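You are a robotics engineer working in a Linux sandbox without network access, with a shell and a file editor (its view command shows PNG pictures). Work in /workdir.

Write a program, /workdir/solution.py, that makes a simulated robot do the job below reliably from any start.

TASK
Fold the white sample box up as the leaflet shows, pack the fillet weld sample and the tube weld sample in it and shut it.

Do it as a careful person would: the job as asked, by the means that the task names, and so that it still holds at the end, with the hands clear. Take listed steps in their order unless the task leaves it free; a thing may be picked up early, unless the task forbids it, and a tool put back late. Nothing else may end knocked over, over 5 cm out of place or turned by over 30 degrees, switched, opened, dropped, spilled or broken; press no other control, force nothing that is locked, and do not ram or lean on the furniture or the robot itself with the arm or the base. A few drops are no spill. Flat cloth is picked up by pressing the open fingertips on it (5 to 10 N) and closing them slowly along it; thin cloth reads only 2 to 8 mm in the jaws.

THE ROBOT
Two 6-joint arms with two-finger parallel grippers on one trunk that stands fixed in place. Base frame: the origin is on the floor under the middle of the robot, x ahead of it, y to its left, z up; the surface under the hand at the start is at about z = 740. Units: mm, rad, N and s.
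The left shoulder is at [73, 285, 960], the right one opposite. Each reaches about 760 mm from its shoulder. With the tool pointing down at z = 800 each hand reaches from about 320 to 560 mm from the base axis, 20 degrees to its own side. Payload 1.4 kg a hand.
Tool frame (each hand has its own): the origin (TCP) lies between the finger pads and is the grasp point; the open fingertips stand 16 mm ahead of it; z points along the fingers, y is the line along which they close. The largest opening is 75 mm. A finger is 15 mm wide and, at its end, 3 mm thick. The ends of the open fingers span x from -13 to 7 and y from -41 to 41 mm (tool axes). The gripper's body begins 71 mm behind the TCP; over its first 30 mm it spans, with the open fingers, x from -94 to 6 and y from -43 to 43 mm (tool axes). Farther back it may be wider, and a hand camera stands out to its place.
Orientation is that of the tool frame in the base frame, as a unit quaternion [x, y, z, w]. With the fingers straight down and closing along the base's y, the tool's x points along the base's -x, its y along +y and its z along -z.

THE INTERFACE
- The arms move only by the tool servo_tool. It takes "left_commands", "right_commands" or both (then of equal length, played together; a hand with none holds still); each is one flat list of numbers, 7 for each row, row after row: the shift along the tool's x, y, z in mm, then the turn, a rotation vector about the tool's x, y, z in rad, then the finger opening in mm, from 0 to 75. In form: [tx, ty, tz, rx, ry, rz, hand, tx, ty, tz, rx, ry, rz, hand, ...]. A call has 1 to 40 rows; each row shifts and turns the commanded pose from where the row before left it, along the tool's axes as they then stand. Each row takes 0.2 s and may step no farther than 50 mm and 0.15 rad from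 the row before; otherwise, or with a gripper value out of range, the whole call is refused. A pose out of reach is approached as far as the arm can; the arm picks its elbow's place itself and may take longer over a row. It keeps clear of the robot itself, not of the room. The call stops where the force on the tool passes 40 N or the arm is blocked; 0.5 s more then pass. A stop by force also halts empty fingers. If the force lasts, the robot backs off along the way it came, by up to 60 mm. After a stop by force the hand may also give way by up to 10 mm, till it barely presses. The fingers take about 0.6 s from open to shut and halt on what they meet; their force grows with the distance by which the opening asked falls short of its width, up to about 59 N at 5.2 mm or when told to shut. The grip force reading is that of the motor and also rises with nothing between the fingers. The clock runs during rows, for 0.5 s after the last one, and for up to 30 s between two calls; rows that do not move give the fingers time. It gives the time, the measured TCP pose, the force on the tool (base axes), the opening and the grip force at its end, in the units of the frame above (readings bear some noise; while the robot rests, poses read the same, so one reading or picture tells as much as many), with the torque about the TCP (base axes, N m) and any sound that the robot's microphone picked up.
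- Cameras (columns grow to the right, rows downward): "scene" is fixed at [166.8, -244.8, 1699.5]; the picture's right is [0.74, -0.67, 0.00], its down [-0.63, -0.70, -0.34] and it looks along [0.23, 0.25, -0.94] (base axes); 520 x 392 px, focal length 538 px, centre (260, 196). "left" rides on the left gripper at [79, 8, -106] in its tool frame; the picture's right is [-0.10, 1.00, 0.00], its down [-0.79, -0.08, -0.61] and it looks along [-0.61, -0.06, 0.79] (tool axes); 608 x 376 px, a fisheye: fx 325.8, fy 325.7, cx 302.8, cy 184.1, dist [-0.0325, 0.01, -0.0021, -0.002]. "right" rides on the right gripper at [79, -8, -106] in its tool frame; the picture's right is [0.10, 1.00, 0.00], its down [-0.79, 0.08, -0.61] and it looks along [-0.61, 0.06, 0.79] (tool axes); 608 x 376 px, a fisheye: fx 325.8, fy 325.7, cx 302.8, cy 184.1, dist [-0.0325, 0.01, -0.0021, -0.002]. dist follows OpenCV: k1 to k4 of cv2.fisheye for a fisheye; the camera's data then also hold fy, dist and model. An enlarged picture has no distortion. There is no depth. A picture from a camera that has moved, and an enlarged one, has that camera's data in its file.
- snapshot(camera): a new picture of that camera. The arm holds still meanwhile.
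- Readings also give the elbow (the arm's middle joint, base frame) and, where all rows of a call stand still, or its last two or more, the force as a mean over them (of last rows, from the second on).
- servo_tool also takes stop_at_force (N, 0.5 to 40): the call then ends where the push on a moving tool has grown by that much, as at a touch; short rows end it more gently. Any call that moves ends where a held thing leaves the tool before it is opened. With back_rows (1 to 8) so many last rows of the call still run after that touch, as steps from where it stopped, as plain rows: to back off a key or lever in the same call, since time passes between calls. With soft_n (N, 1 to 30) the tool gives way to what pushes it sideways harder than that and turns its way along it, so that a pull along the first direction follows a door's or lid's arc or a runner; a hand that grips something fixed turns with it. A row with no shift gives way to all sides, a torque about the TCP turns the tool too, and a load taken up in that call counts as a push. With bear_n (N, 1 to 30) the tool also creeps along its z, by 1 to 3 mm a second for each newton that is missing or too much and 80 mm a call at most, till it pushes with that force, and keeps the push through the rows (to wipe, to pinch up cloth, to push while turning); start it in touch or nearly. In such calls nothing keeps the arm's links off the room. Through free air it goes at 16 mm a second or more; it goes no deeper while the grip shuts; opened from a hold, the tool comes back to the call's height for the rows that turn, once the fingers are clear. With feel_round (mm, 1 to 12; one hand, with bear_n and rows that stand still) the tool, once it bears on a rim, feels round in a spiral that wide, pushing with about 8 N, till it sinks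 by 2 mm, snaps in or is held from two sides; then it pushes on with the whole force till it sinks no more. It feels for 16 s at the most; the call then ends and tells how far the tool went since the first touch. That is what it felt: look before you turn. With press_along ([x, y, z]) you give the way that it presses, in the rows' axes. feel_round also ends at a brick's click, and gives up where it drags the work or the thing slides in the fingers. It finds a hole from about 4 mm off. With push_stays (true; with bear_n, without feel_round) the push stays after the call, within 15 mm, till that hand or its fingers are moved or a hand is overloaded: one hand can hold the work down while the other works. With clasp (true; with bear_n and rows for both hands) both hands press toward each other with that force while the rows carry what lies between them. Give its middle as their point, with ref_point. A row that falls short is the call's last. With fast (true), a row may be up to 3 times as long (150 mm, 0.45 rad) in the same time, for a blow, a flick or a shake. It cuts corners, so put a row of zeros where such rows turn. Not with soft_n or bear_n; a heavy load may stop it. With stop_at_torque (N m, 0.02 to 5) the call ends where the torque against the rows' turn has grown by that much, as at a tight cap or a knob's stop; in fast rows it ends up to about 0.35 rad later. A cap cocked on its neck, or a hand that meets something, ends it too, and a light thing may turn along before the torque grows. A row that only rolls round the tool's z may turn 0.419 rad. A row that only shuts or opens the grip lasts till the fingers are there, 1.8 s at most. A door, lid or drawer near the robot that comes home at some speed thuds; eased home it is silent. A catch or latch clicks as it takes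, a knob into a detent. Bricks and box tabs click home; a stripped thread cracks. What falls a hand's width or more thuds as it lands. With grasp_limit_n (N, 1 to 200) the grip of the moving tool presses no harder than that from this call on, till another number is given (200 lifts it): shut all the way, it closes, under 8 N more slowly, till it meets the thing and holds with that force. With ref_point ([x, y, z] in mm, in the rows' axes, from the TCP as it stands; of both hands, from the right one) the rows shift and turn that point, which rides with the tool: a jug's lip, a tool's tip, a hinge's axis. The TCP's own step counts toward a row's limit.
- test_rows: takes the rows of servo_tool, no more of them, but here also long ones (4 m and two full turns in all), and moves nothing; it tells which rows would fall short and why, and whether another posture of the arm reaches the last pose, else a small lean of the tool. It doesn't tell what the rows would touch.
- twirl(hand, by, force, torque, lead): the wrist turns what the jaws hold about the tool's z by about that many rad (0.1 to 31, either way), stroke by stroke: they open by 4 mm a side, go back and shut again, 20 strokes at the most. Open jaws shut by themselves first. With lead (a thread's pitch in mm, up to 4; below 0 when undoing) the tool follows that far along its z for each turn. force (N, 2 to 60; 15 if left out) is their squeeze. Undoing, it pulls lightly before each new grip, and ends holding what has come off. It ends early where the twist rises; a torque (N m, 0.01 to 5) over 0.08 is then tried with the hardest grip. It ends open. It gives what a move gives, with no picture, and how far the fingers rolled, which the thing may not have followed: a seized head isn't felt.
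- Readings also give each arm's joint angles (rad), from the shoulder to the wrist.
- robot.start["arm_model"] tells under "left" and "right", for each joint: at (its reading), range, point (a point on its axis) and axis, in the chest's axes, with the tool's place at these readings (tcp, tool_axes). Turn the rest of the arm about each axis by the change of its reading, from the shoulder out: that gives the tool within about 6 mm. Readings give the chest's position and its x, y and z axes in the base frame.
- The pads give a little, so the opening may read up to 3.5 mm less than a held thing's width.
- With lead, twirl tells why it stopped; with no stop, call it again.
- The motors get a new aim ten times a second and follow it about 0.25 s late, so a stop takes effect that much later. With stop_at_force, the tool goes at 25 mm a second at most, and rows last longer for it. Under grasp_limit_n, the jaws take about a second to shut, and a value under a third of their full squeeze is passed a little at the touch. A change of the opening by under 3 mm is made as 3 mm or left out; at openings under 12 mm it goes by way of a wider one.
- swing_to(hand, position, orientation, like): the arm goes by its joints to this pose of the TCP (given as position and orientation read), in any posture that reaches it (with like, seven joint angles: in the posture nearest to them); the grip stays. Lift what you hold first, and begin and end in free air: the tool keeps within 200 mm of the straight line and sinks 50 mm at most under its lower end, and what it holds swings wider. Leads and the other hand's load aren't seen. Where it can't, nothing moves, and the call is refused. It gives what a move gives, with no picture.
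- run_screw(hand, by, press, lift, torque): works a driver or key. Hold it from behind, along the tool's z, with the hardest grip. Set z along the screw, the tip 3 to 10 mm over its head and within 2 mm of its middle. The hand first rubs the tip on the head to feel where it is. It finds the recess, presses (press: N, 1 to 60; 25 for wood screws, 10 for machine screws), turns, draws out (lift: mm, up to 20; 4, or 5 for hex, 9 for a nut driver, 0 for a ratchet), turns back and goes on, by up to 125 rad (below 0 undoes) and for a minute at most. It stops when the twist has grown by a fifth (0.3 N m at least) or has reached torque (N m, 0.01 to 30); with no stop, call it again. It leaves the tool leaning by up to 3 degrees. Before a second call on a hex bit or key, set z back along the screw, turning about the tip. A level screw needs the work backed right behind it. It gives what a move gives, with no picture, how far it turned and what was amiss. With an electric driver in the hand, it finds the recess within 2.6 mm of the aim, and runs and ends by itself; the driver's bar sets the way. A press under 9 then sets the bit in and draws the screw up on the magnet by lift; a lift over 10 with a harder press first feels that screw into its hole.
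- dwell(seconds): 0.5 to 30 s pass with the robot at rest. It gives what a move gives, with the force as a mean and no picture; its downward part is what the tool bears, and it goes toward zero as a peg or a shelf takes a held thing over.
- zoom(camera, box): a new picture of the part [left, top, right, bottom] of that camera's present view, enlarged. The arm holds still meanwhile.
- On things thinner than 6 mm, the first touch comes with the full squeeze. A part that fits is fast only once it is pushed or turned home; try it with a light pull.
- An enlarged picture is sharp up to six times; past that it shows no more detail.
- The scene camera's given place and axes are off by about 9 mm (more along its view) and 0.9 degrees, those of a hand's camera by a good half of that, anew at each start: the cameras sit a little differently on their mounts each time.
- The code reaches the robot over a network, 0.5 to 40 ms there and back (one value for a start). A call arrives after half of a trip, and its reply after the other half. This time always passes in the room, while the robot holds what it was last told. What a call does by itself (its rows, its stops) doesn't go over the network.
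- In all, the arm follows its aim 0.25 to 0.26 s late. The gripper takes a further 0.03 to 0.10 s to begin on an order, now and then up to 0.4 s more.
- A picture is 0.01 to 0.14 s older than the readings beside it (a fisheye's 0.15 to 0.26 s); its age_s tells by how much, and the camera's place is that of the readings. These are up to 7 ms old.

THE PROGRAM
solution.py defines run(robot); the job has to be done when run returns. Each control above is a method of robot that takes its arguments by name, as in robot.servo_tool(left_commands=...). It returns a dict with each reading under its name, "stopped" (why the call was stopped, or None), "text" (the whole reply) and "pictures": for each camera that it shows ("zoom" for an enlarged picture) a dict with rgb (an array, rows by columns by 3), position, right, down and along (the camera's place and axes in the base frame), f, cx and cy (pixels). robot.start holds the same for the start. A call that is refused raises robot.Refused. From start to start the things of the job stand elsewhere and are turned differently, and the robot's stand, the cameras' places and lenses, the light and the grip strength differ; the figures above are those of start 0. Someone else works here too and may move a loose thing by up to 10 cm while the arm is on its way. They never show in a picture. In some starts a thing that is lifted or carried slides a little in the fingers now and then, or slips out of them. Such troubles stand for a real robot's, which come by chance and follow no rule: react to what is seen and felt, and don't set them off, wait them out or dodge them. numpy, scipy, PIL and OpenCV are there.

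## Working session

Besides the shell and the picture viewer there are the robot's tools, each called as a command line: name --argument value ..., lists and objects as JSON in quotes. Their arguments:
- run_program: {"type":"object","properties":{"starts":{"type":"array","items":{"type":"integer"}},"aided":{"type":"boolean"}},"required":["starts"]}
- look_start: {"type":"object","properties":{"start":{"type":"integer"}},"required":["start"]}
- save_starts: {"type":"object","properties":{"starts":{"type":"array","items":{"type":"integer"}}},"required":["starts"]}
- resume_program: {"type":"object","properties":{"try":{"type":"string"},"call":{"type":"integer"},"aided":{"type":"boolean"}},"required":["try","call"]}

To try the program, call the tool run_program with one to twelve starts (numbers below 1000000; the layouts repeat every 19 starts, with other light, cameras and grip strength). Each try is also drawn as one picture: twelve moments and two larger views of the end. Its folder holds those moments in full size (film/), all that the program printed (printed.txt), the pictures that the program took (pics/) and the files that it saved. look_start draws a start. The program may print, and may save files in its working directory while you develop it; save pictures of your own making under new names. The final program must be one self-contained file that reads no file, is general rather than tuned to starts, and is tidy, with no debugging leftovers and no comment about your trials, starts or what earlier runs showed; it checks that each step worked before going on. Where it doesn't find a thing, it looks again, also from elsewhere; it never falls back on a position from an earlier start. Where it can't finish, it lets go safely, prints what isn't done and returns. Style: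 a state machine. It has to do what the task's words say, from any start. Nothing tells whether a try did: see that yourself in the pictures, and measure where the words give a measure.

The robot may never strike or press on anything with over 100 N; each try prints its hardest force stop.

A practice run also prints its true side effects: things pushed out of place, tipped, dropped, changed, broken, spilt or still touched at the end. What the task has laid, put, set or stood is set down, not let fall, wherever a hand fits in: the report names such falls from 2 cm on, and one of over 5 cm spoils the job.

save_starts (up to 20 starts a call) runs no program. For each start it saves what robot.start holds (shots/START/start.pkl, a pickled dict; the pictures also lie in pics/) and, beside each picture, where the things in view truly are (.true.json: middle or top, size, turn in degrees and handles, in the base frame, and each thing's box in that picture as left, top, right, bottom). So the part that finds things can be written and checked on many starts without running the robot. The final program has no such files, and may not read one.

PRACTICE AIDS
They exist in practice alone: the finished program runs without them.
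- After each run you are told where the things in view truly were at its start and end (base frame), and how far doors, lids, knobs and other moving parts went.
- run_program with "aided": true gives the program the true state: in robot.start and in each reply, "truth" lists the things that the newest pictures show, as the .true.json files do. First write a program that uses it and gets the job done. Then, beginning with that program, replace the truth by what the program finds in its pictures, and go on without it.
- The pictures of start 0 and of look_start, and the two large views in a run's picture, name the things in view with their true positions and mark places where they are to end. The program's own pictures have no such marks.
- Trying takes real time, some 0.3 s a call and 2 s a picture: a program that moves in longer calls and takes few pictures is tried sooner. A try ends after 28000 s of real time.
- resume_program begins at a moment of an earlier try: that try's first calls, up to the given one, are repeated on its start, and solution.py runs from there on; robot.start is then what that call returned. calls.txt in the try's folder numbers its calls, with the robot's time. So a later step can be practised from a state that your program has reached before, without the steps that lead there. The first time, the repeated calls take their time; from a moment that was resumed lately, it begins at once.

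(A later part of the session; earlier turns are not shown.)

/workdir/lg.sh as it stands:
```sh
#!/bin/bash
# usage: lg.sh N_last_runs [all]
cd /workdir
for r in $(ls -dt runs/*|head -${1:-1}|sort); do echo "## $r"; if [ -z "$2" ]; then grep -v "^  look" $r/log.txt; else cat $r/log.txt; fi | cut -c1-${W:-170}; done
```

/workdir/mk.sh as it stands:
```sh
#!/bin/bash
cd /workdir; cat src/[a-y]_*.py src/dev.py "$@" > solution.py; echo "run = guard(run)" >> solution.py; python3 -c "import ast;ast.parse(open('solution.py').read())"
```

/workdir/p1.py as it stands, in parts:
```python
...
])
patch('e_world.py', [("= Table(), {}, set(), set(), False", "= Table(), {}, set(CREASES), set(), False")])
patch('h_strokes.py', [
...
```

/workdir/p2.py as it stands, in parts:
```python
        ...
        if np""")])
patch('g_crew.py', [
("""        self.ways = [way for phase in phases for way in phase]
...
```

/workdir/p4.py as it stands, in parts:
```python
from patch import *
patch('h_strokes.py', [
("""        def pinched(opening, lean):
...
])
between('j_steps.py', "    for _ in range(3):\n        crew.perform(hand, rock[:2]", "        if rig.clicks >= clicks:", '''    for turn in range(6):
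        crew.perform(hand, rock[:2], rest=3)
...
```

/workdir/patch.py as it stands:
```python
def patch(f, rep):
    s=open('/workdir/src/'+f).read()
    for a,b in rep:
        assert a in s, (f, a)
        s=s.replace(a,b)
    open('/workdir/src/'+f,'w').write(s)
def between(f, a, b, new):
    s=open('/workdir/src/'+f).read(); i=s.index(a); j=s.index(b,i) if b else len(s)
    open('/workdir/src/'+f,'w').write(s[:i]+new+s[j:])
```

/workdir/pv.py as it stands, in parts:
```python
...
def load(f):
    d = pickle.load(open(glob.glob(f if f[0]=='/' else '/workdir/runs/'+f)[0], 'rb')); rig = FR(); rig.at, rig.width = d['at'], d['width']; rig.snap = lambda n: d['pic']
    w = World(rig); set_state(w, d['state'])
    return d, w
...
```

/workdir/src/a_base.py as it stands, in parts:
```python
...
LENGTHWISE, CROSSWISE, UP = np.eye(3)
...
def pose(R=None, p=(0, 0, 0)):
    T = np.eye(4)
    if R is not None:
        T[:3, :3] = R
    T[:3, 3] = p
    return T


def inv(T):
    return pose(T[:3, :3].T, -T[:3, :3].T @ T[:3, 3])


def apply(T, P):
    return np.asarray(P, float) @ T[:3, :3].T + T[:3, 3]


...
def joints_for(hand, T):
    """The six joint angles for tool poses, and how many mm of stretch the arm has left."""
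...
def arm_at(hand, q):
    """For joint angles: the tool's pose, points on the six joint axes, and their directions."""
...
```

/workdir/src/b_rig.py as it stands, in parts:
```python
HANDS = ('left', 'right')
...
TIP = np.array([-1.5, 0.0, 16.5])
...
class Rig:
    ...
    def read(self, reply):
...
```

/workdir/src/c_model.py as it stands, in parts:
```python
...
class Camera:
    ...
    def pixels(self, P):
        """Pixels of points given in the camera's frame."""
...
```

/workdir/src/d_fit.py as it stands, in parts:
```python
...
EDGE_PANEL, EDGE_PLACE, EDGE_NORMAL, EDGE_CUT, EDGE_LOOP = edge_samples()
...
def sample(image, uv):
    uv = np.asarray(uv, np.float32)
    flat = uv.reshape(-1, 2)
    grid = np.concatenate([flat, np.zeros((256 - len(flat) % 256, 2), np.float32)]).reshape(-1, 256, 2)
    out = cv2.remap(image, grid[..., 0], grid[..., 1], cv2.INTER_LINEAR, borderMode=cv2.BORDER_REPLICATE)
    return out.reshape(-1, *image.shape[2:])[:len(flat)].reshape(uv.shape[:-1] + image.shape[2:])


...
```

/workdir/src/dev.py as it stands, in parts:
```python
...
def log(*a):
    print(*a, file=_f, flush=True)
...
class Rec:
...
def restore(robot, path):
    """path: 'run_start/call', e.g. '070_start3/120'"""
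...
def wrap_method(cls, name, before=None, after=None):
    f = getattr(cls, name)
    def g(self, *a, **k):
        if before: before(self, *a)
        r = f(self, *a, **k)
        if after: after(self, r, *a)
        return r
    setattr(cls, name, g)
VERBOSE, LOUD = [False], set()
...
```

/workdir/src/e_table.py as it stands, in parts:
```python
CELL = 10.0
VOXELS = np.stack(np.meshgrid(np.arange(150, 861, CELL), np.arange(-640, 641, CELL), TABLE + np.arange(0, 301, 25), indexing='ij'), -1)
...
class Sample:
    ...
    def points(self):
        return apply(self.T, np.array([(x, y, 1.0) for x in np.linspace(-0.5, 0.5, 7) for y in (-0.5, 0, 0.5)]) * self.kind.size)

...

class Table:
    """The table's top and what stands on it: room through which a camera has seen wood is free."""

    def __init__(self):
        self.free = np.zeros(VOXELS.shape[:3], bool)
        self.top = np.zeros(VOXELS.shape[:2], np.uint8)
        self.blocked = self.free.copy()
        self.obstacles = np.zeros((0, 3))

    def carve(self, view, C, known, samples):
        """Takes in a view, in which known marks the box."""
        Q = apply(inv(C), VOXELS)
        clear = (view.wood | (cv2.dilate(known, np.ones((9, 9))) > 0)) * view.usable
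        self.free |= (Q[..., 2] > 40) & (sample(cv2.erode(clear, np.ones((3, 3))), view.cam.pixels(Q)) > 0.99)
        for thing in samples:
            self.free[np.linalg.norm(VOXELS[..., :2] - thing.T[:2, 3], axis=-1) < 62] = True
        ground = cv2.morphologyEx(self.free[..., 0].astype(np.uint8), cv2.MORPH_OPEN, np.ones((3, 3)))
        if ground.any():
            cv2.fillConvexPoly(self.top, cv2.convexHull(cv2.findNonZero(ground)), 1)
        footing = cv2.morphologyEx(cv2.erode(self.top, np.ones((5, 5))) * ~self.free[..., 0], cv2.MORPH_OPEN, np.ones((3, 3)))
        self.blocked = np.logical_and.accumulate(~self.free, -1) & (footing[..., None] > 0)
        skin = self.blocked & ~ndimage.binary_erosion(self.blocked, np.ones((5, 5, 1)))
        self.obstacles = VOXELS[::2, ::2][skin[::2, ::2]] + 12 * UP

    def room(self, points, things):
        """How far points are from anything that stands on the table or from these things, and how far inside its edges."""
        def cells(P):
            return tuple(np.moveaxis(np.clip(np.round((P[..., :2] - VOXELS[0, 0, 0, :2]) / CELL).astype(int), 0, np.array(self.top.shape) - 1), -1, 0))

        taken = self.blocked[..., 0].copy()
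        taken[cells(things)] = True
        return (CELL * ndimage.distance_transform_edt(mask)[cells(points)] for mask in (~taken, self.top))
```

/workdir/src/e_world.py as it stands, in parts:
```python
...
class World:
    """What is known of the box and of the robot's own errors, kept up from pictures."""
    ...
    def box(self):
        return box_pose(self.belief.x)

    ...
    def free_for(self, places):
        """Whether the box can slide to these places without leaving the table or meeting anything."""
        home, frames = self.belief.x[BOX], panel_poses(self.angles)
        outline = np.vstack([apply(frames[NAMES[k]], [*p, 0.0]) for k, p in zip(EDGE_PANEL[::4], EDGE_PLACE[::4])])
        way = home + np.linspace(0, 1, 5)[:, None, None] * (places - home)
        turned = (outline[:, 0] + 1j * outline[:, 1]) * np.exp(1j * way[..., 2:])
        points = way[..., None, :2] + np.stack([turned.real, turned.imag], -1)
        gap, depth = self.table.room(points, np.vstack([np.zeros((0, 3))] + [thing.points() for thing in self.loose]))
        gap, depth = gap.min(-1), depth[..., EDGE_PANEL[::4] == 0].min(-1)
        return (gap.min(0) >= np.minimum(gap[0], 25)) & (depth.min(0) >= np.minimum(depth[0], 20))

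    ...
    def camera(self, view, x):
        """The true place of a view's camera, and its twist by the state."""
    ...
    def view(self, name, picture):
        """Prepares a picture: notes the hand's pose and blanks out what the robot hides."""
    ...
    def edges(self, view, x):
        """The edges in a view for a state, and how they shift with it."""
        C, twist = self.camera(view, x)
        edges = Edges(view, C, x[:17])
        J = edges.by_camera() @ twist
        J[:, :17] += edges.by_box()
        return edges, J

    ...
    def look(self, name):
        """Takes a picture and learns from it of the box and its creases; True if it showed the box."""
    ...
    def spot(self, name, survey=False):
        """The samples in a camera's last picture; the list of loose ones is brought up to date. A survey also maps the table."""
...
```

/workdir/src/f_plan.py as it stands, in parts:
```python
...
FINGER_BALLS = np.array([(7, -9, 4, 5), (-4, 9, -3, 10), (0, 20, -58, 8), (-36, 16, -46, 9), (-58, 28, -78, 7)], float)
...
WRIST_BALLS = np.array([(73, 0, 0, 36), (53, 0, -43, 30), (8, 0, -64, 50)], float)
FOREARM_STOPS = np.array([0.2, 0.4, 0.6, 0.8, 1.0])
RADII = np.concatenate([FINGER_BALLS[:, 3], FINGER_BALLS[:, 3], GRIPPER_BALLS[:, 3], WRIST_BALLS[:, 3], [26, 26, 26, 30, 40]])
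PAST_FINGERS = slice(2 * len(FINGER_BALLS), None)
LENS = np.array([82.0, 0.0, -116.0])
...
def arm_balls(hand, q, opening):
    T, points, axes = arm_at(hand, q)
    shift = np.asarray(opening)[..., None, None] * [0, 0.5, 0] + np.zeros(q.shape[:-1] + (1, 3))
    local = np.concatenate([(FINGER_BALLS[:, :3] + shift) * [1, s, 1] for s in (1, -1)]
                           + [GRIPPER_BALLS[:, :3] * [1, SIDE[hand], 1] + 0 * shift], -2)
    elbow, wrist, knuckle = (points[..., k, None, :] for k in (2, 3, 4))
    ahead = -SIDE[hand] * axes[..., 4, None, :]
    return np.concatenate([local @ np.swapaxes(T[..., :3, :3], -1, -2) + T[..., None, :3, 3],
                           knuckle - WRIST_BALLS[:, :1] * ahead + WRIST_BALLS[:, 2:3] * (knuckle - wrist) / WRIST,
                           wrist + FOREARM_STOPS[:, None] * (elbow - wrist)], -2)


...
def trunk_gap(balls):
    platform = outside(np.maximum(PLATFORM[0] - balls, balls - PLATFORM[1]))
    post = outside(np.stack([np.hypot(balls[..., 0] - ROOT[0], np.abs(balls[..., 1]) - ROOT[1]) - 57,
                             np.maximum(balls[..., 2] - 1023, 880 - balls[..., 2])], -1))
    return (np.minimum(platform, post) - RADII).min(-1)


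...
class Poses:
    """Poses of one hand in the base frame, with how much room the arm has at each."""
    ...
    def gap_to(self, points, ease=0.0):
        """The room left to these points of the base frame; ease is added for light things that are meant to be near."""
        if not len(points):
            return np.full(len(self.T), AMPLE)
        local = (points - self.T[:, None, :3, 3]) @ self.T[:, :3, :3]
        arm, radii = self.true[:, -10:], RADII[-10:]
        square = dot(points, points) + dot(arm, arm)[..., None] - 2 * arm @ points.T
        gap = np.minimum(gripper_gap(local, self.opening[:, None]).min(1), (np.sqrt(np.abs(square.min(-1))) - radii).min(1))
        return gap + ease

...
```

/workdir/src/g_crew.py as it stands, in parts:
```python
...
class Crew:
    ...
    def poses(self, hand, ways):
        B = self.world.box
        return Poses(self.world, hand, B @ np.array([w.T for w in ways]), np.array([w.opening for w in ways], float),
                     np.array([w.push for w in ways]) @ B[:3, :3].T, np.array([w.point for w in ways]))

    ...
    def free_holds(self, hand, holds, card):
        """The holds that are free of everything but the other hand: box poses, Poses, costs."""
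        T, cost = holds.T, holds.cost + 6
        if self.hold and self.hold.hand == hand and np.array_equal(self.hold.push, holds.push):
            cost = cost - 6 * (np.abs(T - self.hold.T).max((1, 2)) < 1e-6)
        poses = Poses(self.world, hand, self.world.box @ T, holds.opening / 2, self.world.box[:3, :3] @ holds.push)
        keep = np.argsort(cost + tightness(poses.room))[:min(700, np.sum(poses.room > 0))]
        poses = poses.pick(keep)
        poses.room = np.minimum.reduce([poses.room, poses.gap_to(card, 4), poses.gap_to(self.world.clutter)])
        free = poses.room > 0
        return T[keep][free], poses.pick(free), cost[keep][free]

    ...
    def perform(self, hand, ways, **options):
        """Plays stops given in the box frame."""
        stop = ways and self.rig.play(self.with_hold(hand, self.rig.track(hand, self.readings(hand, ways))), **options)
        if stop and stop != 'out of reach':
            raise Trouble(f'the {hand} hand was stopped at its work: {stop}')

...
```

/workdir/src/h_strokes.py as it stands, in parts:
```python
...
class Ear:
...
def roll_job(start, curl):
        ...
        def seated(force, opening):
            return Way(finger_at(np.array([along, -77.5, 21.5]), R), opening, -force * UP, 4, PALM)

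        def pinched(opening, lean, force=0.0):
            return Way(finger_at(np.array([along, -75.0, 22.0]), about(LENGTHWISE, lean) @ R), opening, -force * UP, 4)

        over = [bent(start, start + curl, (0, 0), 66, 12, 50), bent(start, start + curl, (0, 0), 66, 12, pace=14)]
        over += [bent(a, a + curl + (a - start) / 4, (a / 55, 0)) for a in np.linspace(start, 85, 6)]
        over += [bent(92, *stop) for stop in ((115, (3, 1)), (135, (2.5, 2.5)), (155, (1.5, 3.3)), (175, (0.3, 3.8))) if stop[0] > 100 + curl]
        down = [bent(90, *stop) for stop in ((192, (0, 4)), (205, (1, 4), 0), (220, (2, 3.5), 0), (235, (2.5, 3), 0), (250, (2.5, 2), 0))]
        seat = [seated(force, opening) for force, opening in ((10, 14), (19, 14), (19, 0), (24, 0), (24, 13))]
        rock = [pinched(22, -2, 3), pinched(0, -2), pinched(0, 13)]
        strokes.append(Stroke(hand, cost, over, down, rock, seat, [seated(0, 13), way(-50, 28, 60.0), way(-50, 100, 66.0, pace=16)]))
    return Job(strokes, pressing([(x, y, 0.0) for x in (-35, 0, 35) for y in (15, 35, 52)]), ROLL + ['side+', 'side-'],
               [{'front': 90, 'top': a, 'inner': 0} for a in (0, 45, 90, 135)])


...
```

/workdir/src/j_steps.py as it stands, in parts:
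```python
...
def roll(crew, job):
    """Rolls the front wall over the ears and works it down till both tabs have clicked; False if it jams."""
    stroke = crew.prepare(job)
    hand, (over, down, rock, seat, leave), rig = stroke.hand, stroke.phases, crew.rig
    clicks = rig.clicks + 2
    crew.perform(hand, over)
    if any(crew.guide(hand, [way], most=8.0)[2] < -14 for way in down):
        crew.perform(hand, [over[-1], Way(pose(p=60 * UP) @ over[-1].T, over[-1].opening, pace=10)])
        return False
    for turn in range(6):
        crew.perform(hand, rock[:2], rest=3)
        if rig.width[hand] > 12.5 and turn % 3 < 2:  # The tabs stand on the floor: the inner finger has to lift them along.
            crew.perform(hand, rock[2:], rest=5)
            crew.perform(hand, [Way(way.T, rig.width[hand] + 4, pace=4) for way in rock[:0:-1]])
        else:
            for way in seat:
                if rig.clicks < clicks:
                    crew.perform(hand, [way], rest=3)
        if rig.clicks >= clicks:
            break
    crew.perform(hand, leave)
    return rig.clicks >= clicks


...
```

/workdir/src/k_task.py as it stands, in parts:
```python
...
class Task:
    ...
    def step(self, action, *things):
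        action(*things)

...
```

```bash
cd /workdir && python3 - <<'E'
import cv2,glob,numpy as np
R='runs/080_start4'
fs=sorted(glob.glob(R+'/pics/*_left.png'))[-4:]
ims=[cv2.imread(f) for f in (fs[1],fs[3])]
ims=[np.clip(i*(220/np.percentile(i,97)),0,255).astype(np.uint8) for i in ims]
print(sorted(glob.glob(R+'/film/*'))[-4:])
f=[cv2.resize(cv2.imread(p),(608,456)) for p in sorted(glob.glob(R+'/film/*'))[-2:]]
cv2.imwrite('tmp/a.png',np.vstack([np.hstack(ims),np.hstack(f)]))
E
grep -h -B8 -A2 "click" runs/073_start7/log.txt runs/073_start12/log.txt runs/075_start2/log.txt | cut -c1-130
```

```text
['runs/080_start4/film/08_269s.png', 'runs/080_start4/film/09_350s.png', 'runs/080_start4/film/10_436s.png', 'runs/080_start4/film/11_541s.png']
   . r tip [-46.8 -73.8  32.5] w 15 miss [ -2  -4 -10] felt [ -7   1 -15] | F=90 T=80 I=88
   . r tip [-48.2 -76.4  29.6] w 15 miss [-1 -1 -8] felt [ -8   1 -15] | I=89
   . r tip [-48.1 -76.1  29.6] w 15 miss [-1 -1 -8] felt [ -8   1 -15] | T=79
   . r tip [-46.6 -72.4  33. ] w 15 miss [ -2  -5 -11] felt [ -6   0 -13] | 
   . r tip [-46.8 -73.4  32.6] w 15 miss [ -2  -4 -10] felt [ -7   1 -15] | 
   . r tip [-46.8 -73.6  32.7] w 14 miss [ -2  -4 -11] felt [ -7   1 -15] | T=76 I=94
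   . r tip [-48.6 -76.8  29.4] w 14 miss [ 0 -1 -7] felt [ -7   1 -15] | I=94
   . r tip [-48.5 -76.9  29.4] w 13 miss [ 0 -1 -7] felt [ -7   1 -15] | T=75 I=95 box=380,62,741,-30,0
   !! call 414 servo_tool None :: heard: click, click
   . r tip [-45.4 -75.5  25.2] w 14 miss [-3 -2 -3] felt [-3  1 -6] | fe-=90 F=90 T=82 I=98
   . r tip [-45.1 -81.8  93.9] w 66 miss [-3 -1  6] felt [ 0 -1  0] | fe+=90
--
   . r tip [-52.6 -74.9  24.3] w 15 miss [ 4 -1 -3] felt [ -8   0 -16] | 
   . r tip [-53.  -77.1  24.2] w 10 miss [ 4  1 -2] felt [ -7   0 -15] | T=70 I=109
   . r tip [-53.4 -77.2  23.2] w 10 miss [ 5  1 -1] felt [ -8   0 -17] | F=90
   . r tip [-53.3 -78.5  22.1] w 13 miss [5 2 0] felt [ -8   0 -16] | 
   . r tip [-50.4 -77.7  25.1] w 13 miss [ 2  1 -4] felt [ -5   0 -10] | 
   . r tip [-51.2 -77.7  23.2] w 13 miss [ 3  1 -2] felt [ -7   0 -13] | be+=91
   . r tip [-51.8 -77.5  22.4] w 9 miss [ 3  1 -1] felt [ -6   0 -13] | T=77 I=104
   . r tip [-53.4 -77.7  21.4] w 9 miss [5 1 0] felt [ -7   0 -14] | 
   !! call 374 servo_tool None :: heard: click, click
   . r tip [-52.9 -79.4  18.8] w 13 miss [5 2 3] felt [ -7   0 -13] | T=90 I=90
   . r tip [-46.8 -84.5  98.6] w 67 miss [-1  2  1] felt [-1  0  0] | T=89 box=393,9,741,0,0
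--
   . r tip [-47.1 -76.   31.8] w 16 miss [-1  0 -6] felt [1 2 2] | T=57 I=111 box=424,100,741,-18,0
   . r tip [-50.1 -74.7  27.7] w 18 miss [ 2  0 -2] felt [ 0  1 -2] | T=78 I=88
   . r tip [-50.9 -76.2  25.1] w 16 miss [ 3 -1 -4] felt [-1  0 -4] | I=90
   . r tip [-52.5 -77.5  23.1] w 16 miss [ 4  0 -1] felt [-3  0 -6] | 
   . r tip [-52.4 -77.6  23.2] w 15 miss [ 4  0 -2] felt [-3  0 -6] | I=92
   . r tip [-53.5 -78.7  21.7] w 15 miss [5 1 0] felt [-4 -1 -7] | 
   . r tip [-53.3 -78.8  21.7] w 15 miss [5 1 0] felt [-4 -1 -7] | T=77 I=93
   . r tip [-47.3 -77.2  22.9] w 11 miss [0 2 3] felt [1 1 3] | T=70 I=107 box=425,100,741,-18,0
   !! call 379 servo_tool None :: heard: click, click
   . r tip [-48.1 -78.1  22.1] w 14 miss [ 0  0 -1] felt [-2  0 -2] | T=86 I=94
   . r tip [-48.8 -82.   88.1] w 66 miss [ 1 -1  7] felt [1 0 2] | 
```

View /workdir/tmp/a.png

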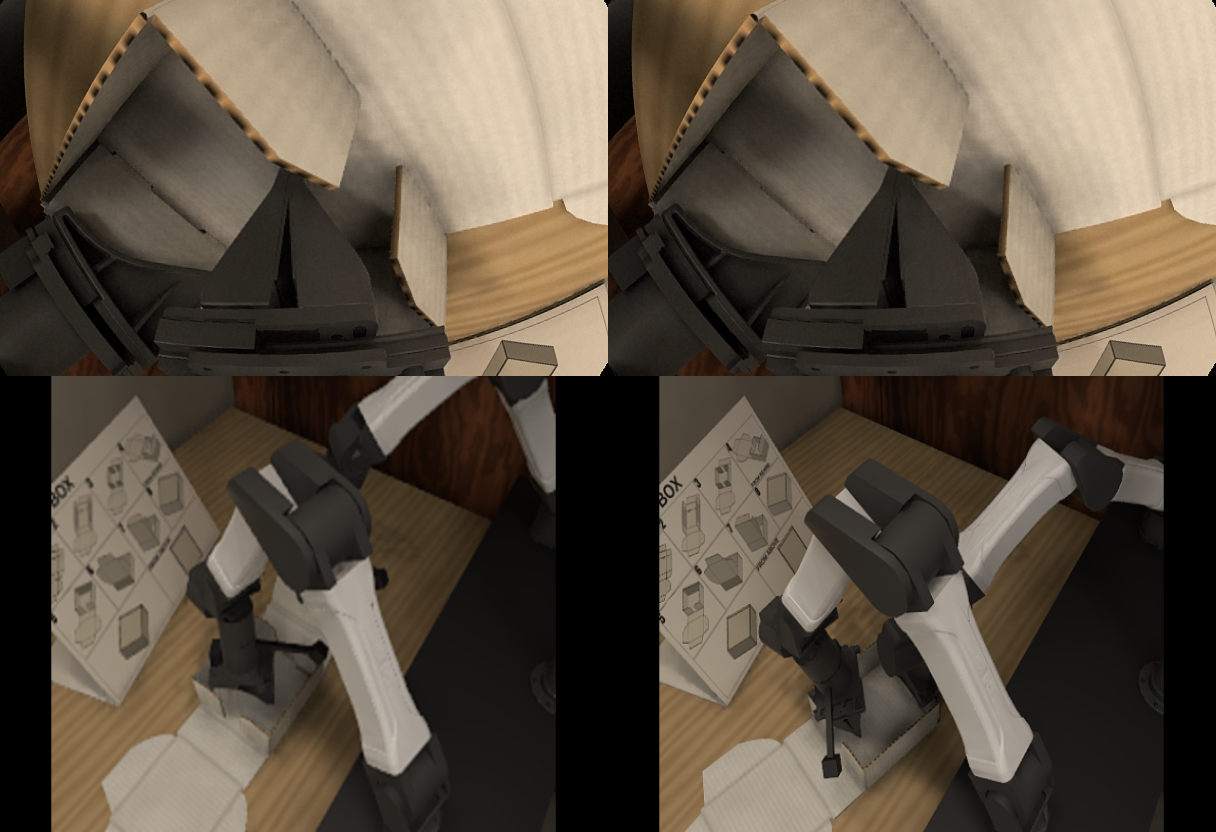

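```bash
cd /workdir && python3 - <<'E'
from patch import *
patch('h_strokes.py',[("seat = [seated(force, opening) for force, opening in ((10, 14), (19, 14), (19, 0), (24, 0), (24, 13))]",
"seat = [seated(force, opening) for force, opening in ((10, 0), (19, 0), (26, 0), (26, 14))]")])
patch('j_steps.py',[("crew.perform(hand, rock[:2], rest=3)","crew.perform(hand, rock[:2], rest=3, grasp_limit_n=200)"),
("crew.perform(hand, [way], rest=3)\n        if rig","crew.perform(hand, [way], rest=3, grasp_limit_n=9)\n        if rig"),
("    crew.perform(hand, leave)\n    return rig","    crew.perform(hand, leave, grasp_limit_n=200)\n    return rig")])
E
cat > exp21.py <<'E'


def run(robot):
    task, c, w, rig = restore(robot, '079_start4/262')
    LOUD.add('roll_front')
    n = [0]
    def snap(self, r, h, ways):
        if VERBOSE[0]:
            n[0] += 1
            if n[0] == 1: rig.snap('left')
            if n[0] > 14: log('        squeeze %.0f' % rig.squeeze[h], ways[-1].push, ways[-1].opening)
            if n[0] > 30: raise ValueError
    wrap_method(Crew, 'perform', None, snap)
    task.step(task.roll_front)
E
./mk.sh exp21.py
```

```text
(no output)
```

resume_program --try "runs/079_start4" --call 262 --aided true

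```text
start 4: the program ran to its end; ended at 549 s after 48 calls; force stops 0; side effects: sample box is still touched; picture: runs/081_start4/film.png
truly, at the start (base frame, mm): white sample box middle [310.0, 110.0, 741.0], turned -33.0 degrees; fillet weld sample middle [454.0, -66.0, 749.0], turned -171.0 degrees; white sample box inside top [311.0, 111.0, 743.0], turned -33.0 degrees; tube weld sample middle [575.0, -176.0, 751.0], turned -52.0 degrees; white sample box left side middle [221.0, 167.0, 741.0], turned to -0.0 degrees (shut 90.0, open 0.0); white sample box back wall middle [369.0, 203.0, 741.0], turned to -0.0 degrees (shut 90.0, open 0.0); white sample box right side middle [399.0, 53.0, 741.0], turned to -0.0 degrees (shut 90.0, open 0.0); white sample box left back ear middle [279.0, 258.0, 741.0], turned to 0.0 degrees (shut 90.0, open 0.0); white sample box front wall middle [250.0, 17.0, 741.0], turned to -0.0 degrees (shut 90.0, open 0.0); white sample box inner wall middle [215.0, -38.0, 741.0], turned to -0.0 degrees (shut 90.0, open 0.0); white sample box right back ear middle [457.0, 144.0, 741.0], turned to 0.0 degrees (shut 90.0, open 0.0); white sample box wall top middle [233.0, -11.0, 741.0], turned to -0.0 degrees (shut 90.0, open 0.0); white sample box left front ear middle [163.0, 76.0, 741.0], turned to -0.0 degrees (shut 90.0, open 0.0); white sample box right front ear middle [341.0, -38.0, 741.0], turned to -0.0 degrees (shut 90.0, open 0.0); white sample box lid middle [426.0, 292.0, 741.0], turned to 0.0 degrees (shut 90.0, open 0.0); white sample box left lid wing middle [349.0, 346.0, 741.0], turned to 0.0 degrees (shut 90.0, open 0.0)
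truly, at the end (base frame, mm): white sample box middle [361.0, 160.0, 741.0], turned -18.0 degrees; fillet weld sample middle [454.0, -66.0, 749.0], turned -171.0 degrees; white sample box inside top [362.0, 162.0, 743.0], turned -18.0 degrees; tube weld sample middle [575.0, -176.0, 751.0], turned -52.0 degrees; white sample box left side middle [288.0, 184.0, 771.0], turned to 88.8 degrees (shut 90.0, open 0.0); white sample box left back ear middle [340.0, 249.0, 771.0], turned to 90.6 degrees (shut 90.0, open 0.0); white sample box wall top middle [337.0, 85.0, 800.0], turned to 81.7 degrees (shut 90.0, open 0.0); white sample box left front ear middle [292.0, 100.0, 771.0], turned to 89.6 degrees (shut 90.0, open 0.0); white sample box inner wall middle [338.0, 89.0, 772.0], turned to 97.5 degrees (shut 90.0, open 0.0); white sample box front wall middle [336.0, 82.0, 771.0], turned to 89.6 degrees (shut 90.0, open 0.0); white sample box back wall middle [395.0, 265.0, 741.0], turned to 0.0 degrees (shut 90.0, open 0.0); white sample box right side middle [435.0, 136.0, 771.0], turned to 88.9 degrees (shut 90.0, open 0.0); white sample box lid middle [427.0, 366.0, 742.0], turned to -0.0 degrees (shut 90.0, open 0.0); white sample box left lid wing middle [339.0, 398.0, 742.0], turned to 0.1 degrees (shut 90.0, open 0.0); white sample box right lid wing middle [518.0, 340.0, 742.0], turned to 0.1 degrees (shut 90.0, open 0.0); white sample box lid flap middle [458.0, 462.0, 742.0], turned to 0.0 degrees (shut 90.0, open 0.0)
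truly, parts that move: white sample box left side turns from 90 (shut) to 0 (open) degrees: -0 at the start, -0 to 90.5 on the way, 88.8 at the end; white sample box back wall turns from 90 (shut) to 0 (open) degrees: -0 at the start, -0.3 to -0 on the way, 0 at the end; white sample box right side turns from 90 (shut) to 0 (open) degrees: -0 at the start, -0 to 90.3 on the way, 88.9 at the end; white sample box left back ear turns from 90 (shut) to 0 (open) degrees: 0 at the start, 0 to 90.7 on the way, 90.6 at the end; white sample box front wall turns from 90 (shut) to 0 (open) degrees: -0 at the start, -0 to 90.5 on the way, 89.6 at the end; white sample box inner wall turns from 90 (shut) to 0 (open) degrees: -0 at the start, -0 to 109.3 on the way, 97.5 at the end; white sample box right back ear turns from 90 (shut) to 0 (open) degrees: 0 at the start, 0 to 92 on the way, 89.2 at the end; white sample box wall top turns from 90 (shut) to 0 (open) degrees: -0 at the start, -0 to 97.2 on the way, 81.7 at the end
```

```bash
cd /workdir && W=130 ./lg.sh 1 | tail -n +18 | head -44
```

```text
   . r tip [-49.6 -69.6  36.3] w 20 miss [ 1 -4 -5] felt [ 0  3 -2] | be+=92 I=58 box=358,164,741,-15,0
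   . r tip [-48.7 -70.5  32.9] w 20 miss [ 1 -3 -2] felt [ 0  2 -3] | I=61 box=359,164,741,-15,0
   . r tip [-49.6 -70.4  30.2] w 19 miss [ 1 -4 -8] felt [ 0  0 -3] | T=96 I=66
   . r tip [-48.2 -74.1  31.5] w 17 miss [  0  -1 -10] felt [0 2 0] | be+=89 T=73 I=95 box=361,160,742,-18,0
        squeeze 57 [-0. -0. -0.] 0
   . r tip [-49.5 -71.3  26.3] w 21 miss [ 1 -4 -4] felt [ 0  1 -2] | S-=90 T=85 I=78 box=361,160,741,-18,0
        squeeze 1 [0. 0. 0.] 20.7
   . r tip [-49.1 -72.4  25.7] w 16 miss [ 1 -3 -4] felt [ 0  1 -1] | T=79 I=89
        squeeze 51 [-0. -0. -0.] 0
   . r tip [-47.5 -74.   26.8] w 17 miss [ 0 -1 -5] felt [1 1 4] | F=89 T=62 I=106 box=361,160,742,-18,0
        squeeze 53 [-0. -0. -0.] 0
   . r tip [-49.6 -71.6  25.8] w 21 miss [ 1 -3 -4] felt [ 0  0 -1] | F=90 T=82 I=83 box=361,160,741,-18,0
        squeeze 0 [0. 0. 0.] 21.4
   . r tip [-49.4 -75.2  26.5] w 10 miss [ 1  0 -5] felt [ 0  2 -1] | T=70 I=109
        squeeze 46 [-0. -0. -0.] 0
   . r tip [-48.6 -76.7  25.2] w 12 miss [ 1 -1 -4] felt [-1  1 -2] | 
        squeeze 13 [ -0.  -0. -10.] 0
   . r tip [-49.  -77.8  24.5] w 12 miss [ 1  0 -3] felt [-3  1 -4] | 
        squeeze 13 [ -0.  -0. -19.] 0
   . r tip [-50.8 -80.3  22.3] w 12 miss [ 3  3 -1] felt [-4  1 -5] | 
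        squeeze 13 [ -0.  -0. -26.] 0
   . r tip [-51.3 -80.7  22.9] w 13 miss [ 3  3 -2] felt [-4  1 -6] | 
        squeeze 0 [ -0.  -0. -26.] 14
   . r tip [-45.5 -76.2  20.5] w 9 miss [-2  1  1] felt [1 2 5] | S+=88 S-=88 T=74 I=106
        squeeze 49 [-0. -0. -0.] 0
   . r tip [-44.8 -77.4  19.8] w 11 miss [-3  0  1] felt [-1  1  2] | I=104
        squeeze 12 [ -0.  -0. -10.] 0
   !! call 309 servo_tool None :: heard: click, click
   . r tip [-45.6 -79.1  18.6] w 12 miss [-2  1  3] felt [-3  1 -1] | T=81 I=99
        squeeze 11 [ -0.  -0. -19.] 0
   . r tip [-48.3 -81.8  89.8] w 66 miss [ 0 -1  6] felt [1 0 2] | T=82 I=98
        squeeze 0 [0. 0. 0.] 66.0
```

```bash
cd /workdir && sed -n '/^ROOT/,/^def joints_for/p' src/a_base.py | head -70; cat > t42.py <<'E'
exec(open('/workdir/off.py').read())
d=pickle.load(open('/workdir/runs/079_start3/d054_left.pkl','rb'))
for dz in (0,-42):
    at=dict(d['at']); at['left']=pose(p=(0,0,dz))@at['left']
    q={h:joints_for(h,at[h])[0] for h in HANDS}
    P=arm_at('left',q['left'])[1]; print(P.round(), np.degrees(q['left']))
    B=arm_balls('right',q['right'],0.0)
    for s in (0,.2,.4,.6,.8):
        c=P[2]+s*(P[1]-P[2]); g=np.linalg.norm(B-c,axis=1)-RADII; print(s,c,g.min().round(),g.argmin(),len(g))
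E
python3 t42.py
```

```text
ROOT = np.array([60.0, 300.0, 960.0])
SHOULDER, UPPER_ARM, FOREARM, FOREARM_BEND, WRIST, HAND, CRANK = 20.0, 264.0, 252.25, 0.2402, 74.0, 166.35, 44.1


def joints_for(hand, T):
[[  60.  300.  960.]
 [  79.  295.  960.]
 [ 304.  235. 1085.]
 [ 544.  172. 1039.]
 [ 534.  174.  966.]
 [ 534.  174.  966.]] [ 14.9  61.7  52.5  73.7  76.1 -75.7]
0 [ 303.9  235.2 1085.3] 101.0 22 28
0.2 [ 259.   247.2 1060.2] 68.0 22 28
0.4 [ 214.1  259.1 1035.2] 53.0 22 28
0.6 [ 169.2  271.  1010.1] 64.0 22 28
0.8 [124.3 282.9 985.1] 94.0 22 28
[[  60.  300.  960.]
 [  79.  295.  960.]
 [ 311.  233. 1071.]
 [ 544.  172.  997.]
 [ 534.  174.  924.]
 [ 534.  174.  924.]] [ 14.9  65.   55.8  67.1  76.1 -75.7]
0 [ 310.6  233.5 1071.5] 92.0 22 28
0.2 [ 264.4  245.8 1049.2] 59.0 22 28
0.4 [ 218.1  258.  1026.9] 45.0 22 28
0.6 [ 171.8  270.3 1004.6] 59.0 22 28
0.8 [125.6 282.6 982.3] 92.0 22 28
```

```bash
cd /workdir && python3 - <<'E'
from patch import *
patch('f_plan.py',[("FOREARM_STOPS = np.array([0.2, 0.4, 0.6, 0.8, 1.0])","FOREARM_STOPS, UPPER_ARM_STOPS = np.array([0.2, 0.4, 0.6, 0.8, 1.0]), np.array([0.18, 0.36, 0.54])"),
("[26, 26, 26, 30, 40]])","[26, 26, 26, 30, 40, 38, 38, 38]])"),
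("PAST_FINGERS = slice(2 * len(FINGER_BALLS), None)","PAST_FINGERS, WRIST_TO_ELBOW, TO_ELBOW = slice(2 * len(FINGER_BALLS), None), slice(-13, -3), slice(-3)"),
("    elbow, wrist, knuckle = (points[..., k, None, :] for k in (2, 3, 4))","    shoulder, elbow, wrist, knuckle = (points[..., k, None, :] for k in (1, 2, 3, 4))"),
("wrist + FOREARM_STOPS[:, None] * (elbow - wrist)], -2)","wrist + FOREARM_STOPS[:, None] * (elbow - wrist), elbow + UPPER_ARM_STOPS[:, None] * (shoulder - elbow)], -2)"),
("return (np.minimum(platform, post) - RADII).min(-1)","return (np.minimum(platform, post) - RADII)[..., TO_ELBOW].min(-1)"),
("self.true[:, -10:], RADII[-10:]","self.true[:, WRIST_TO_ELBOW], RADII[WRIST_TO_ELBOW]")])
between('e_table.py','class Table','    def room(','''class Table:
    """The table's top and what stands on it: room through which a camera has seen wood is free."""

    def __init__(self):
        self.free = np.zeros(VOXELS.shape[:3], bool)
        self.wood, self.other, self.top = np.zeros((3, *VOXELS.shape[:2]), np.uint8)
        self.blocked = self.free.copy()
        self.obstacles = np.zeros((0, 3))

    def carve(self, view, C, known, samples):
        """Takes in a view, in which known marks the box."""
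        Q = apply(inv(C), VOXELS)
        uv, known = view.cam.pixels(Q), cv2.dilate(known, np.ones((9, 9))) > 0

        def shows(mask, where=slice(None)):
            return (Q[:, :, where, 2] > 40) & (sample(cv2.erode(mask * view.usable, np.ones((3, 3))), uv[:, :, where]) > 0.99)

        self.free |= shows(view.wood | known)
        self.wood |= shows(view.wood, 0)
        self.other |= shows(~view.wood & ~known, 0)
        for thing in samples:
            self.free[np.linalg.norm(VOXELS[..., :2] - thing.T[:2, 3], axis=-1) < 62] = True
        ground = cv2.morphologyEx(self.wood & ~self.other, cv2.MORPH_OPEN, np.ones((3, 3)))
        if ground.any():
            self.top = cv2.fillConvexPoly(0 * ground, cv2.convexHull(cv2.findNonZero(ground)), 1)
        footing = cv2.morphologyEx(cv2.erode(self.top, np.ones((5, 5))) * self.other * ~self.free[..., 0], cv2.MORPH_OPEN, np.ones((3, 3)))
        self.blocked = np.logical_and.accumulate(~self.free, -1) & (footing[..., None] > 0)
        skin = self.blocked & ~ndimage.binary_erosion(self.blocked, np.ones((5, 5, 1)))
        self.obstacles = VOXELS[::2, ::2][skin[::2, ::2]] + 12 * UP

''')
E
cat > t43.py <<'E'
exec(open('/workdir/off.py').read())
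class FR: pass
World.look=_look; World.spot=_spot
def replay(run,last):
    w=None
    for f in sorted(glob.glob('/workdir/runs/%s/d*.pkl'%run)):
        if int(os.path.basename(f)[1:4])>last: break
        d=pickle.load(open(f,'rb'))
        if w is None: rig=FR(); rig.at,rig.width=d['at'],d['width']; w=World(rig)
        rig.at,rig.width=d['at'],d['width']; rig.snap=lambda n:d['pic']
        w.look(d['cam']); w.spot(d['cam'],survey=True)
    return w
ims=[]
for run in sys.argv[1:]:
    w=replay(run,35); v=w.views['scene']; C=w.camera(v,w.belief.x)[0]; s=0.45
    yy,xx=np.meshgrid(650-np.arange(int(1300*s))/s,900-np.arange(int(900*s))/s)
    im=sample(v.cam.rgb,v.cam.pixels(apply(inv(C),np.stack([xx,yy,740+0*xx],-1))))[...,::-1].copy()
    im=np.clip(im*1.4,0,255).astype(np.uint8)
    def px(P): return np.stack([(650 - P[..., 1]) * s, (900 - P[..., 0]) * s], -1).astype(int)
    t=w.table.top; edge=(t>0)&~(cv2.erode(t,np.ones((3,3)),borderValue=0)>0)
    for P in VOXELS[...,0,:][edge]: cv2.circle(im,tuple(px(P).tolist()),1,(0,255,0),-1)
    for P in w.table.obstacles: cv2.circle(im,tuple(px(P).tolist()),1,(0,0,255),-1)
    for k in w.loose: cv2.circle(im,tuple(px(k.T[:3,3]).tolist()),8,(255,200,0),1)
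    print(run,[(k.kind.name[:3],k.T[:2,3].round(),round(k.score,2)) for k in w.loose])
    ims.append(im)
cv2.imwrite('/workdir/tmp/a.png',np.vstack([np.hstack(ims[i:i+2]) for i in range(0,len(ims),2)]))
E
python3 t43.py 079_start6 079_start0 079_start3 073_start7 079_start4 073_start2
```

```text
079_start6 [('tub', array([ 363., -443.]), 0.88), ('tub', array([ 274., -359.]), 0.74), ('tub', array([777., 533.]), 0.73), ('tub', array([893., 370.]), 0.68)]
079_start0 [('fil', array([ 328., -248.]), 0.95), ('tub', array([ 489., -224.]), 0.86)]
079_start3 [('tub', array([459., -90.]), 0.88), ('fil', array([662.,  34.]), 0.86), ('tub', array([482., 781.]), 0.67)]
073_start7 [('fil', array([ 506., -109.]), 0.91), ('tub', array([622., -89.]), 0.87), ('tub', array([517., 787.]), 0.63)]
079_start4 [('tub', array([ 575., -168.]), 0.9), ('fil', array([456., -59.]), 0.86)]
073_start2 [('fil', array([ 646., -258.]), 0.9), ('tub', array([ 251., -175.]), 0.88), ('tub', array([246., 705.]), 0.69), ('tub', array([321., 714.]), 0.68), ('tub', array([702., 200.]), 0.64), ('tub', array([ 530., -587.]), 0.62)]
```

View /workdir/tmp/a.png

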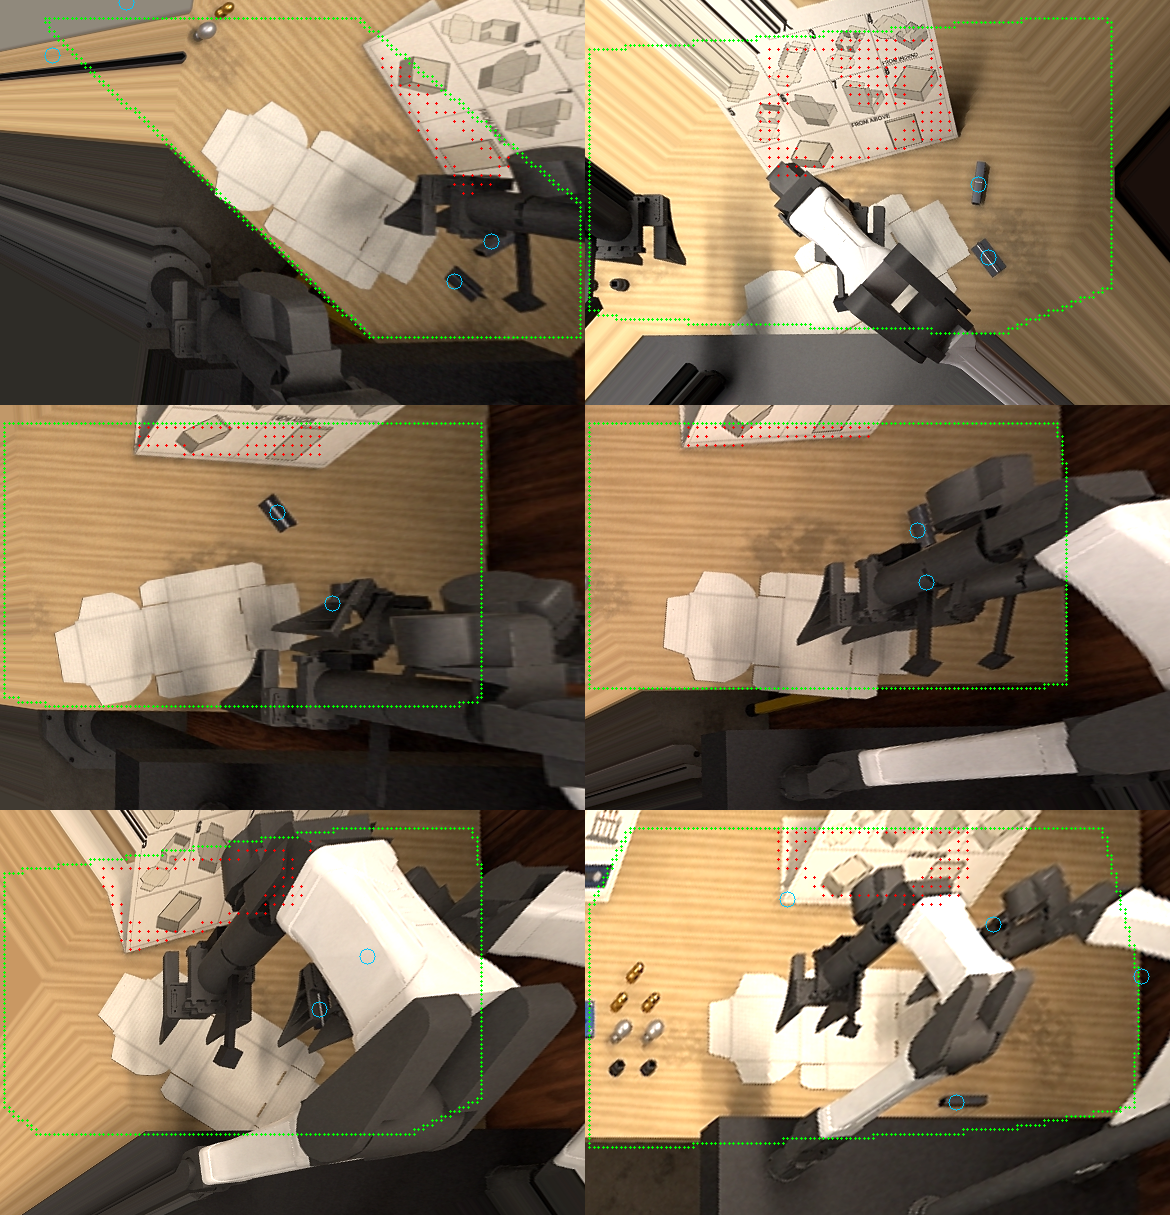

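```bash
cd /workdir && sed -i 's/for P in w.table.obstacles: .*/for P in VOXELS[...,0,:][(cv2.erode(t,np.ones((5,5)))*w.table.other*~w.table.free[...,0])>0]: cv2.circle(im,tuple(px(P).tolist()),1,(0,0,255),-1)\n    for P in VOXELS[...,0,:][(t*(1-w.table.other)*~w.table.free[...,0])>0]: cv2.circle(im,tuple(px(P).tolist()),1,(255,0,255),-1)/' t43.py && python3 t43.py 079_start6 079_start0 073_start12 073_start2 >/dev/null
```

```text
(no output)
```

View /workdir/tmp/a.png

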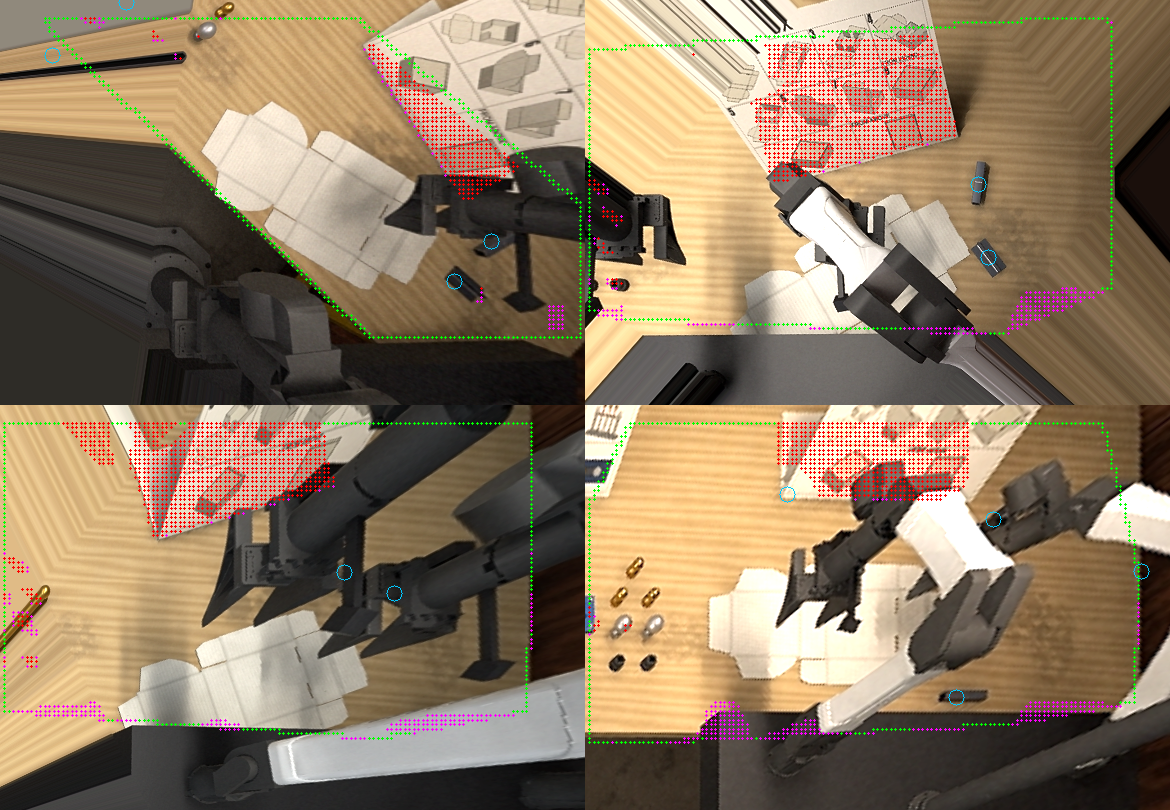

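```bash
cd /workdir && python3 - <<'E'
from patch import *
between('e_table.py','class Table',None,'''class Table:
    """The table's top and what stands on it: room through which a camera has seen wood is free."""

    def __init__(self):
        self.free = np.zeros(VOXELS.shape[:3], bool)
        self.wood, self.other, self.roomy, self.top, self.taken = np.zeros((5, *VOXELS.shape[:2]), np.uint8)
        self.obstacles = np.zeros((0, 3))

    def carve(self, view, C, known, samples):
        """Takes in a view, in which known marks the box."""
        Q = apply(inv(C), VOXELS)
        uv, known, square = view.cam.pixels(Q), cv2.dilate(known, np.ones((9, 9))) > 0, np.ones((3, 3))

        def shows(mask, level=slice(None)):
            return (Q[:, :, level, 2] > 40) & (sample(cv2.erode(mask * view.usable, square), uv[:, :, level]) > 0.99)

        free = shows(view.wood | known)
        for thing in samples:
            free[np.linalg.norm(VOXELS[..., :2] - thing.T[:2, 3], axis=-1) < 72] = True
        self.free |= free
        self.roomy |= ndimage.binary_erosion(free[..., 0], square)
        self.wood |= shows(view.wood, 0)
        self.other |= shows(~view.wood & ~known, 0)
        ground = cv2.morphologyEx(self.wood & ~self.other, cv2.MORPH_OPEN, square)
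        if ground.any():
            self.top = cv2.fillConvexPoly(0 * ground, cv2.convexHull(cv2.findNonZero(ground)), 1)
        self.taken = cv2.erode(self.top, square, iterations=2) & self.other & ~self.roomy
        footing = cv2.morphologyEx(self.taken * ~self.free[..., 0], cv2.MORPH_OPEN, square)
        blocked = np.logical_and.accumulate(~self.free, -1) & (footing[..., None] > 0)
        skin = blocked & ~ndimage.binary_erosion(blocked, np.ones((5, 5, 1)))
        self.obstacles = VOXELS[::2, ::2][skin[::2, ::2]] + 12 * UP

    def cells(self, points):
        index = np.round((points[..., :2] - VOXELS[0, 0, 0, :2]) / CELL).astype(int)
        return tuple(np.moveaxis(np.clip(index, 0, np.array(self.top.shape) - 1), -1, 0))

    def depth(self, points):
        """How far points are inside the table's edges."""
        return CELL * ndimage.distance_transform_edt(self.top)[self.cells(points)]

    def gap(self, points, things):
        """How far points are from anything that stands on the table, and from these things."""
        taken = self.taken > 0
        taken[self.cells(things)] = True
        return CELL * ndimage.distance_transform_edt(~taken)[self.cells(points)]
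''')
patch('e_world.py',[('''        gap, depth = self.table.room(points, np.vstack([np.zeros((0, 3))] + [thing.points() for thing in self.loose]))
        gap, depth = gap.min(-1), depth[..., EDGE_PANEL[::4] == 0].min(-1)
        return (gap.min(0) >= np.minimum(gap[0], 25)) & (depth.min(0) >= np.minimum(depth[0], 20))''',
'''        gap = self.table.gap(points, np.vstack([np.zeros((0, 3))] + [thing.points() for thing in self.loose])).min(-1)
        depth = self.table.depth(points[..., EDGE_PANEL[::4] == 0, :]).min(-1)
        return (gap.min(0) >= np.minimum(gap[0], 25)) & (depth.min(0) >= np.minimum(depth[0], 20)) & (depth[-1] > 0)''')])
patch('g_crew.py',[('''        poses = Poses(self.world, hand, self.world.box @ T, holds.opening / 2, self.world.box[:3, :3] @ holds.push)
''','''        poses = Poses(self.world, hand, self.world.box @ T, holds.opening / 2, self.world.box[:3, :3] @ holds.push)
        poses.room = np.minimum(poses.room, self.world.table.depth(poses.T[:, :3, :3] @ TIP + poses.T[:, :3, 3]) - 25)
''')])
E
sed -i 's/^    for P in VOXELS\[...,0,:\]\[(cv2.erode.*/    for P in VOXELS[...,0,:][w.table.taken>0]: cv2.circle(im,tuple(px(P).tolist()),1,(0,0,255),-1)/; /(255,0,255)/d' t43.py && python3 t43.py 079_start6 079_start0 073_start12 073_start2 079_start3 073_start7 >/dev/null
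```

```text
(no output)
```

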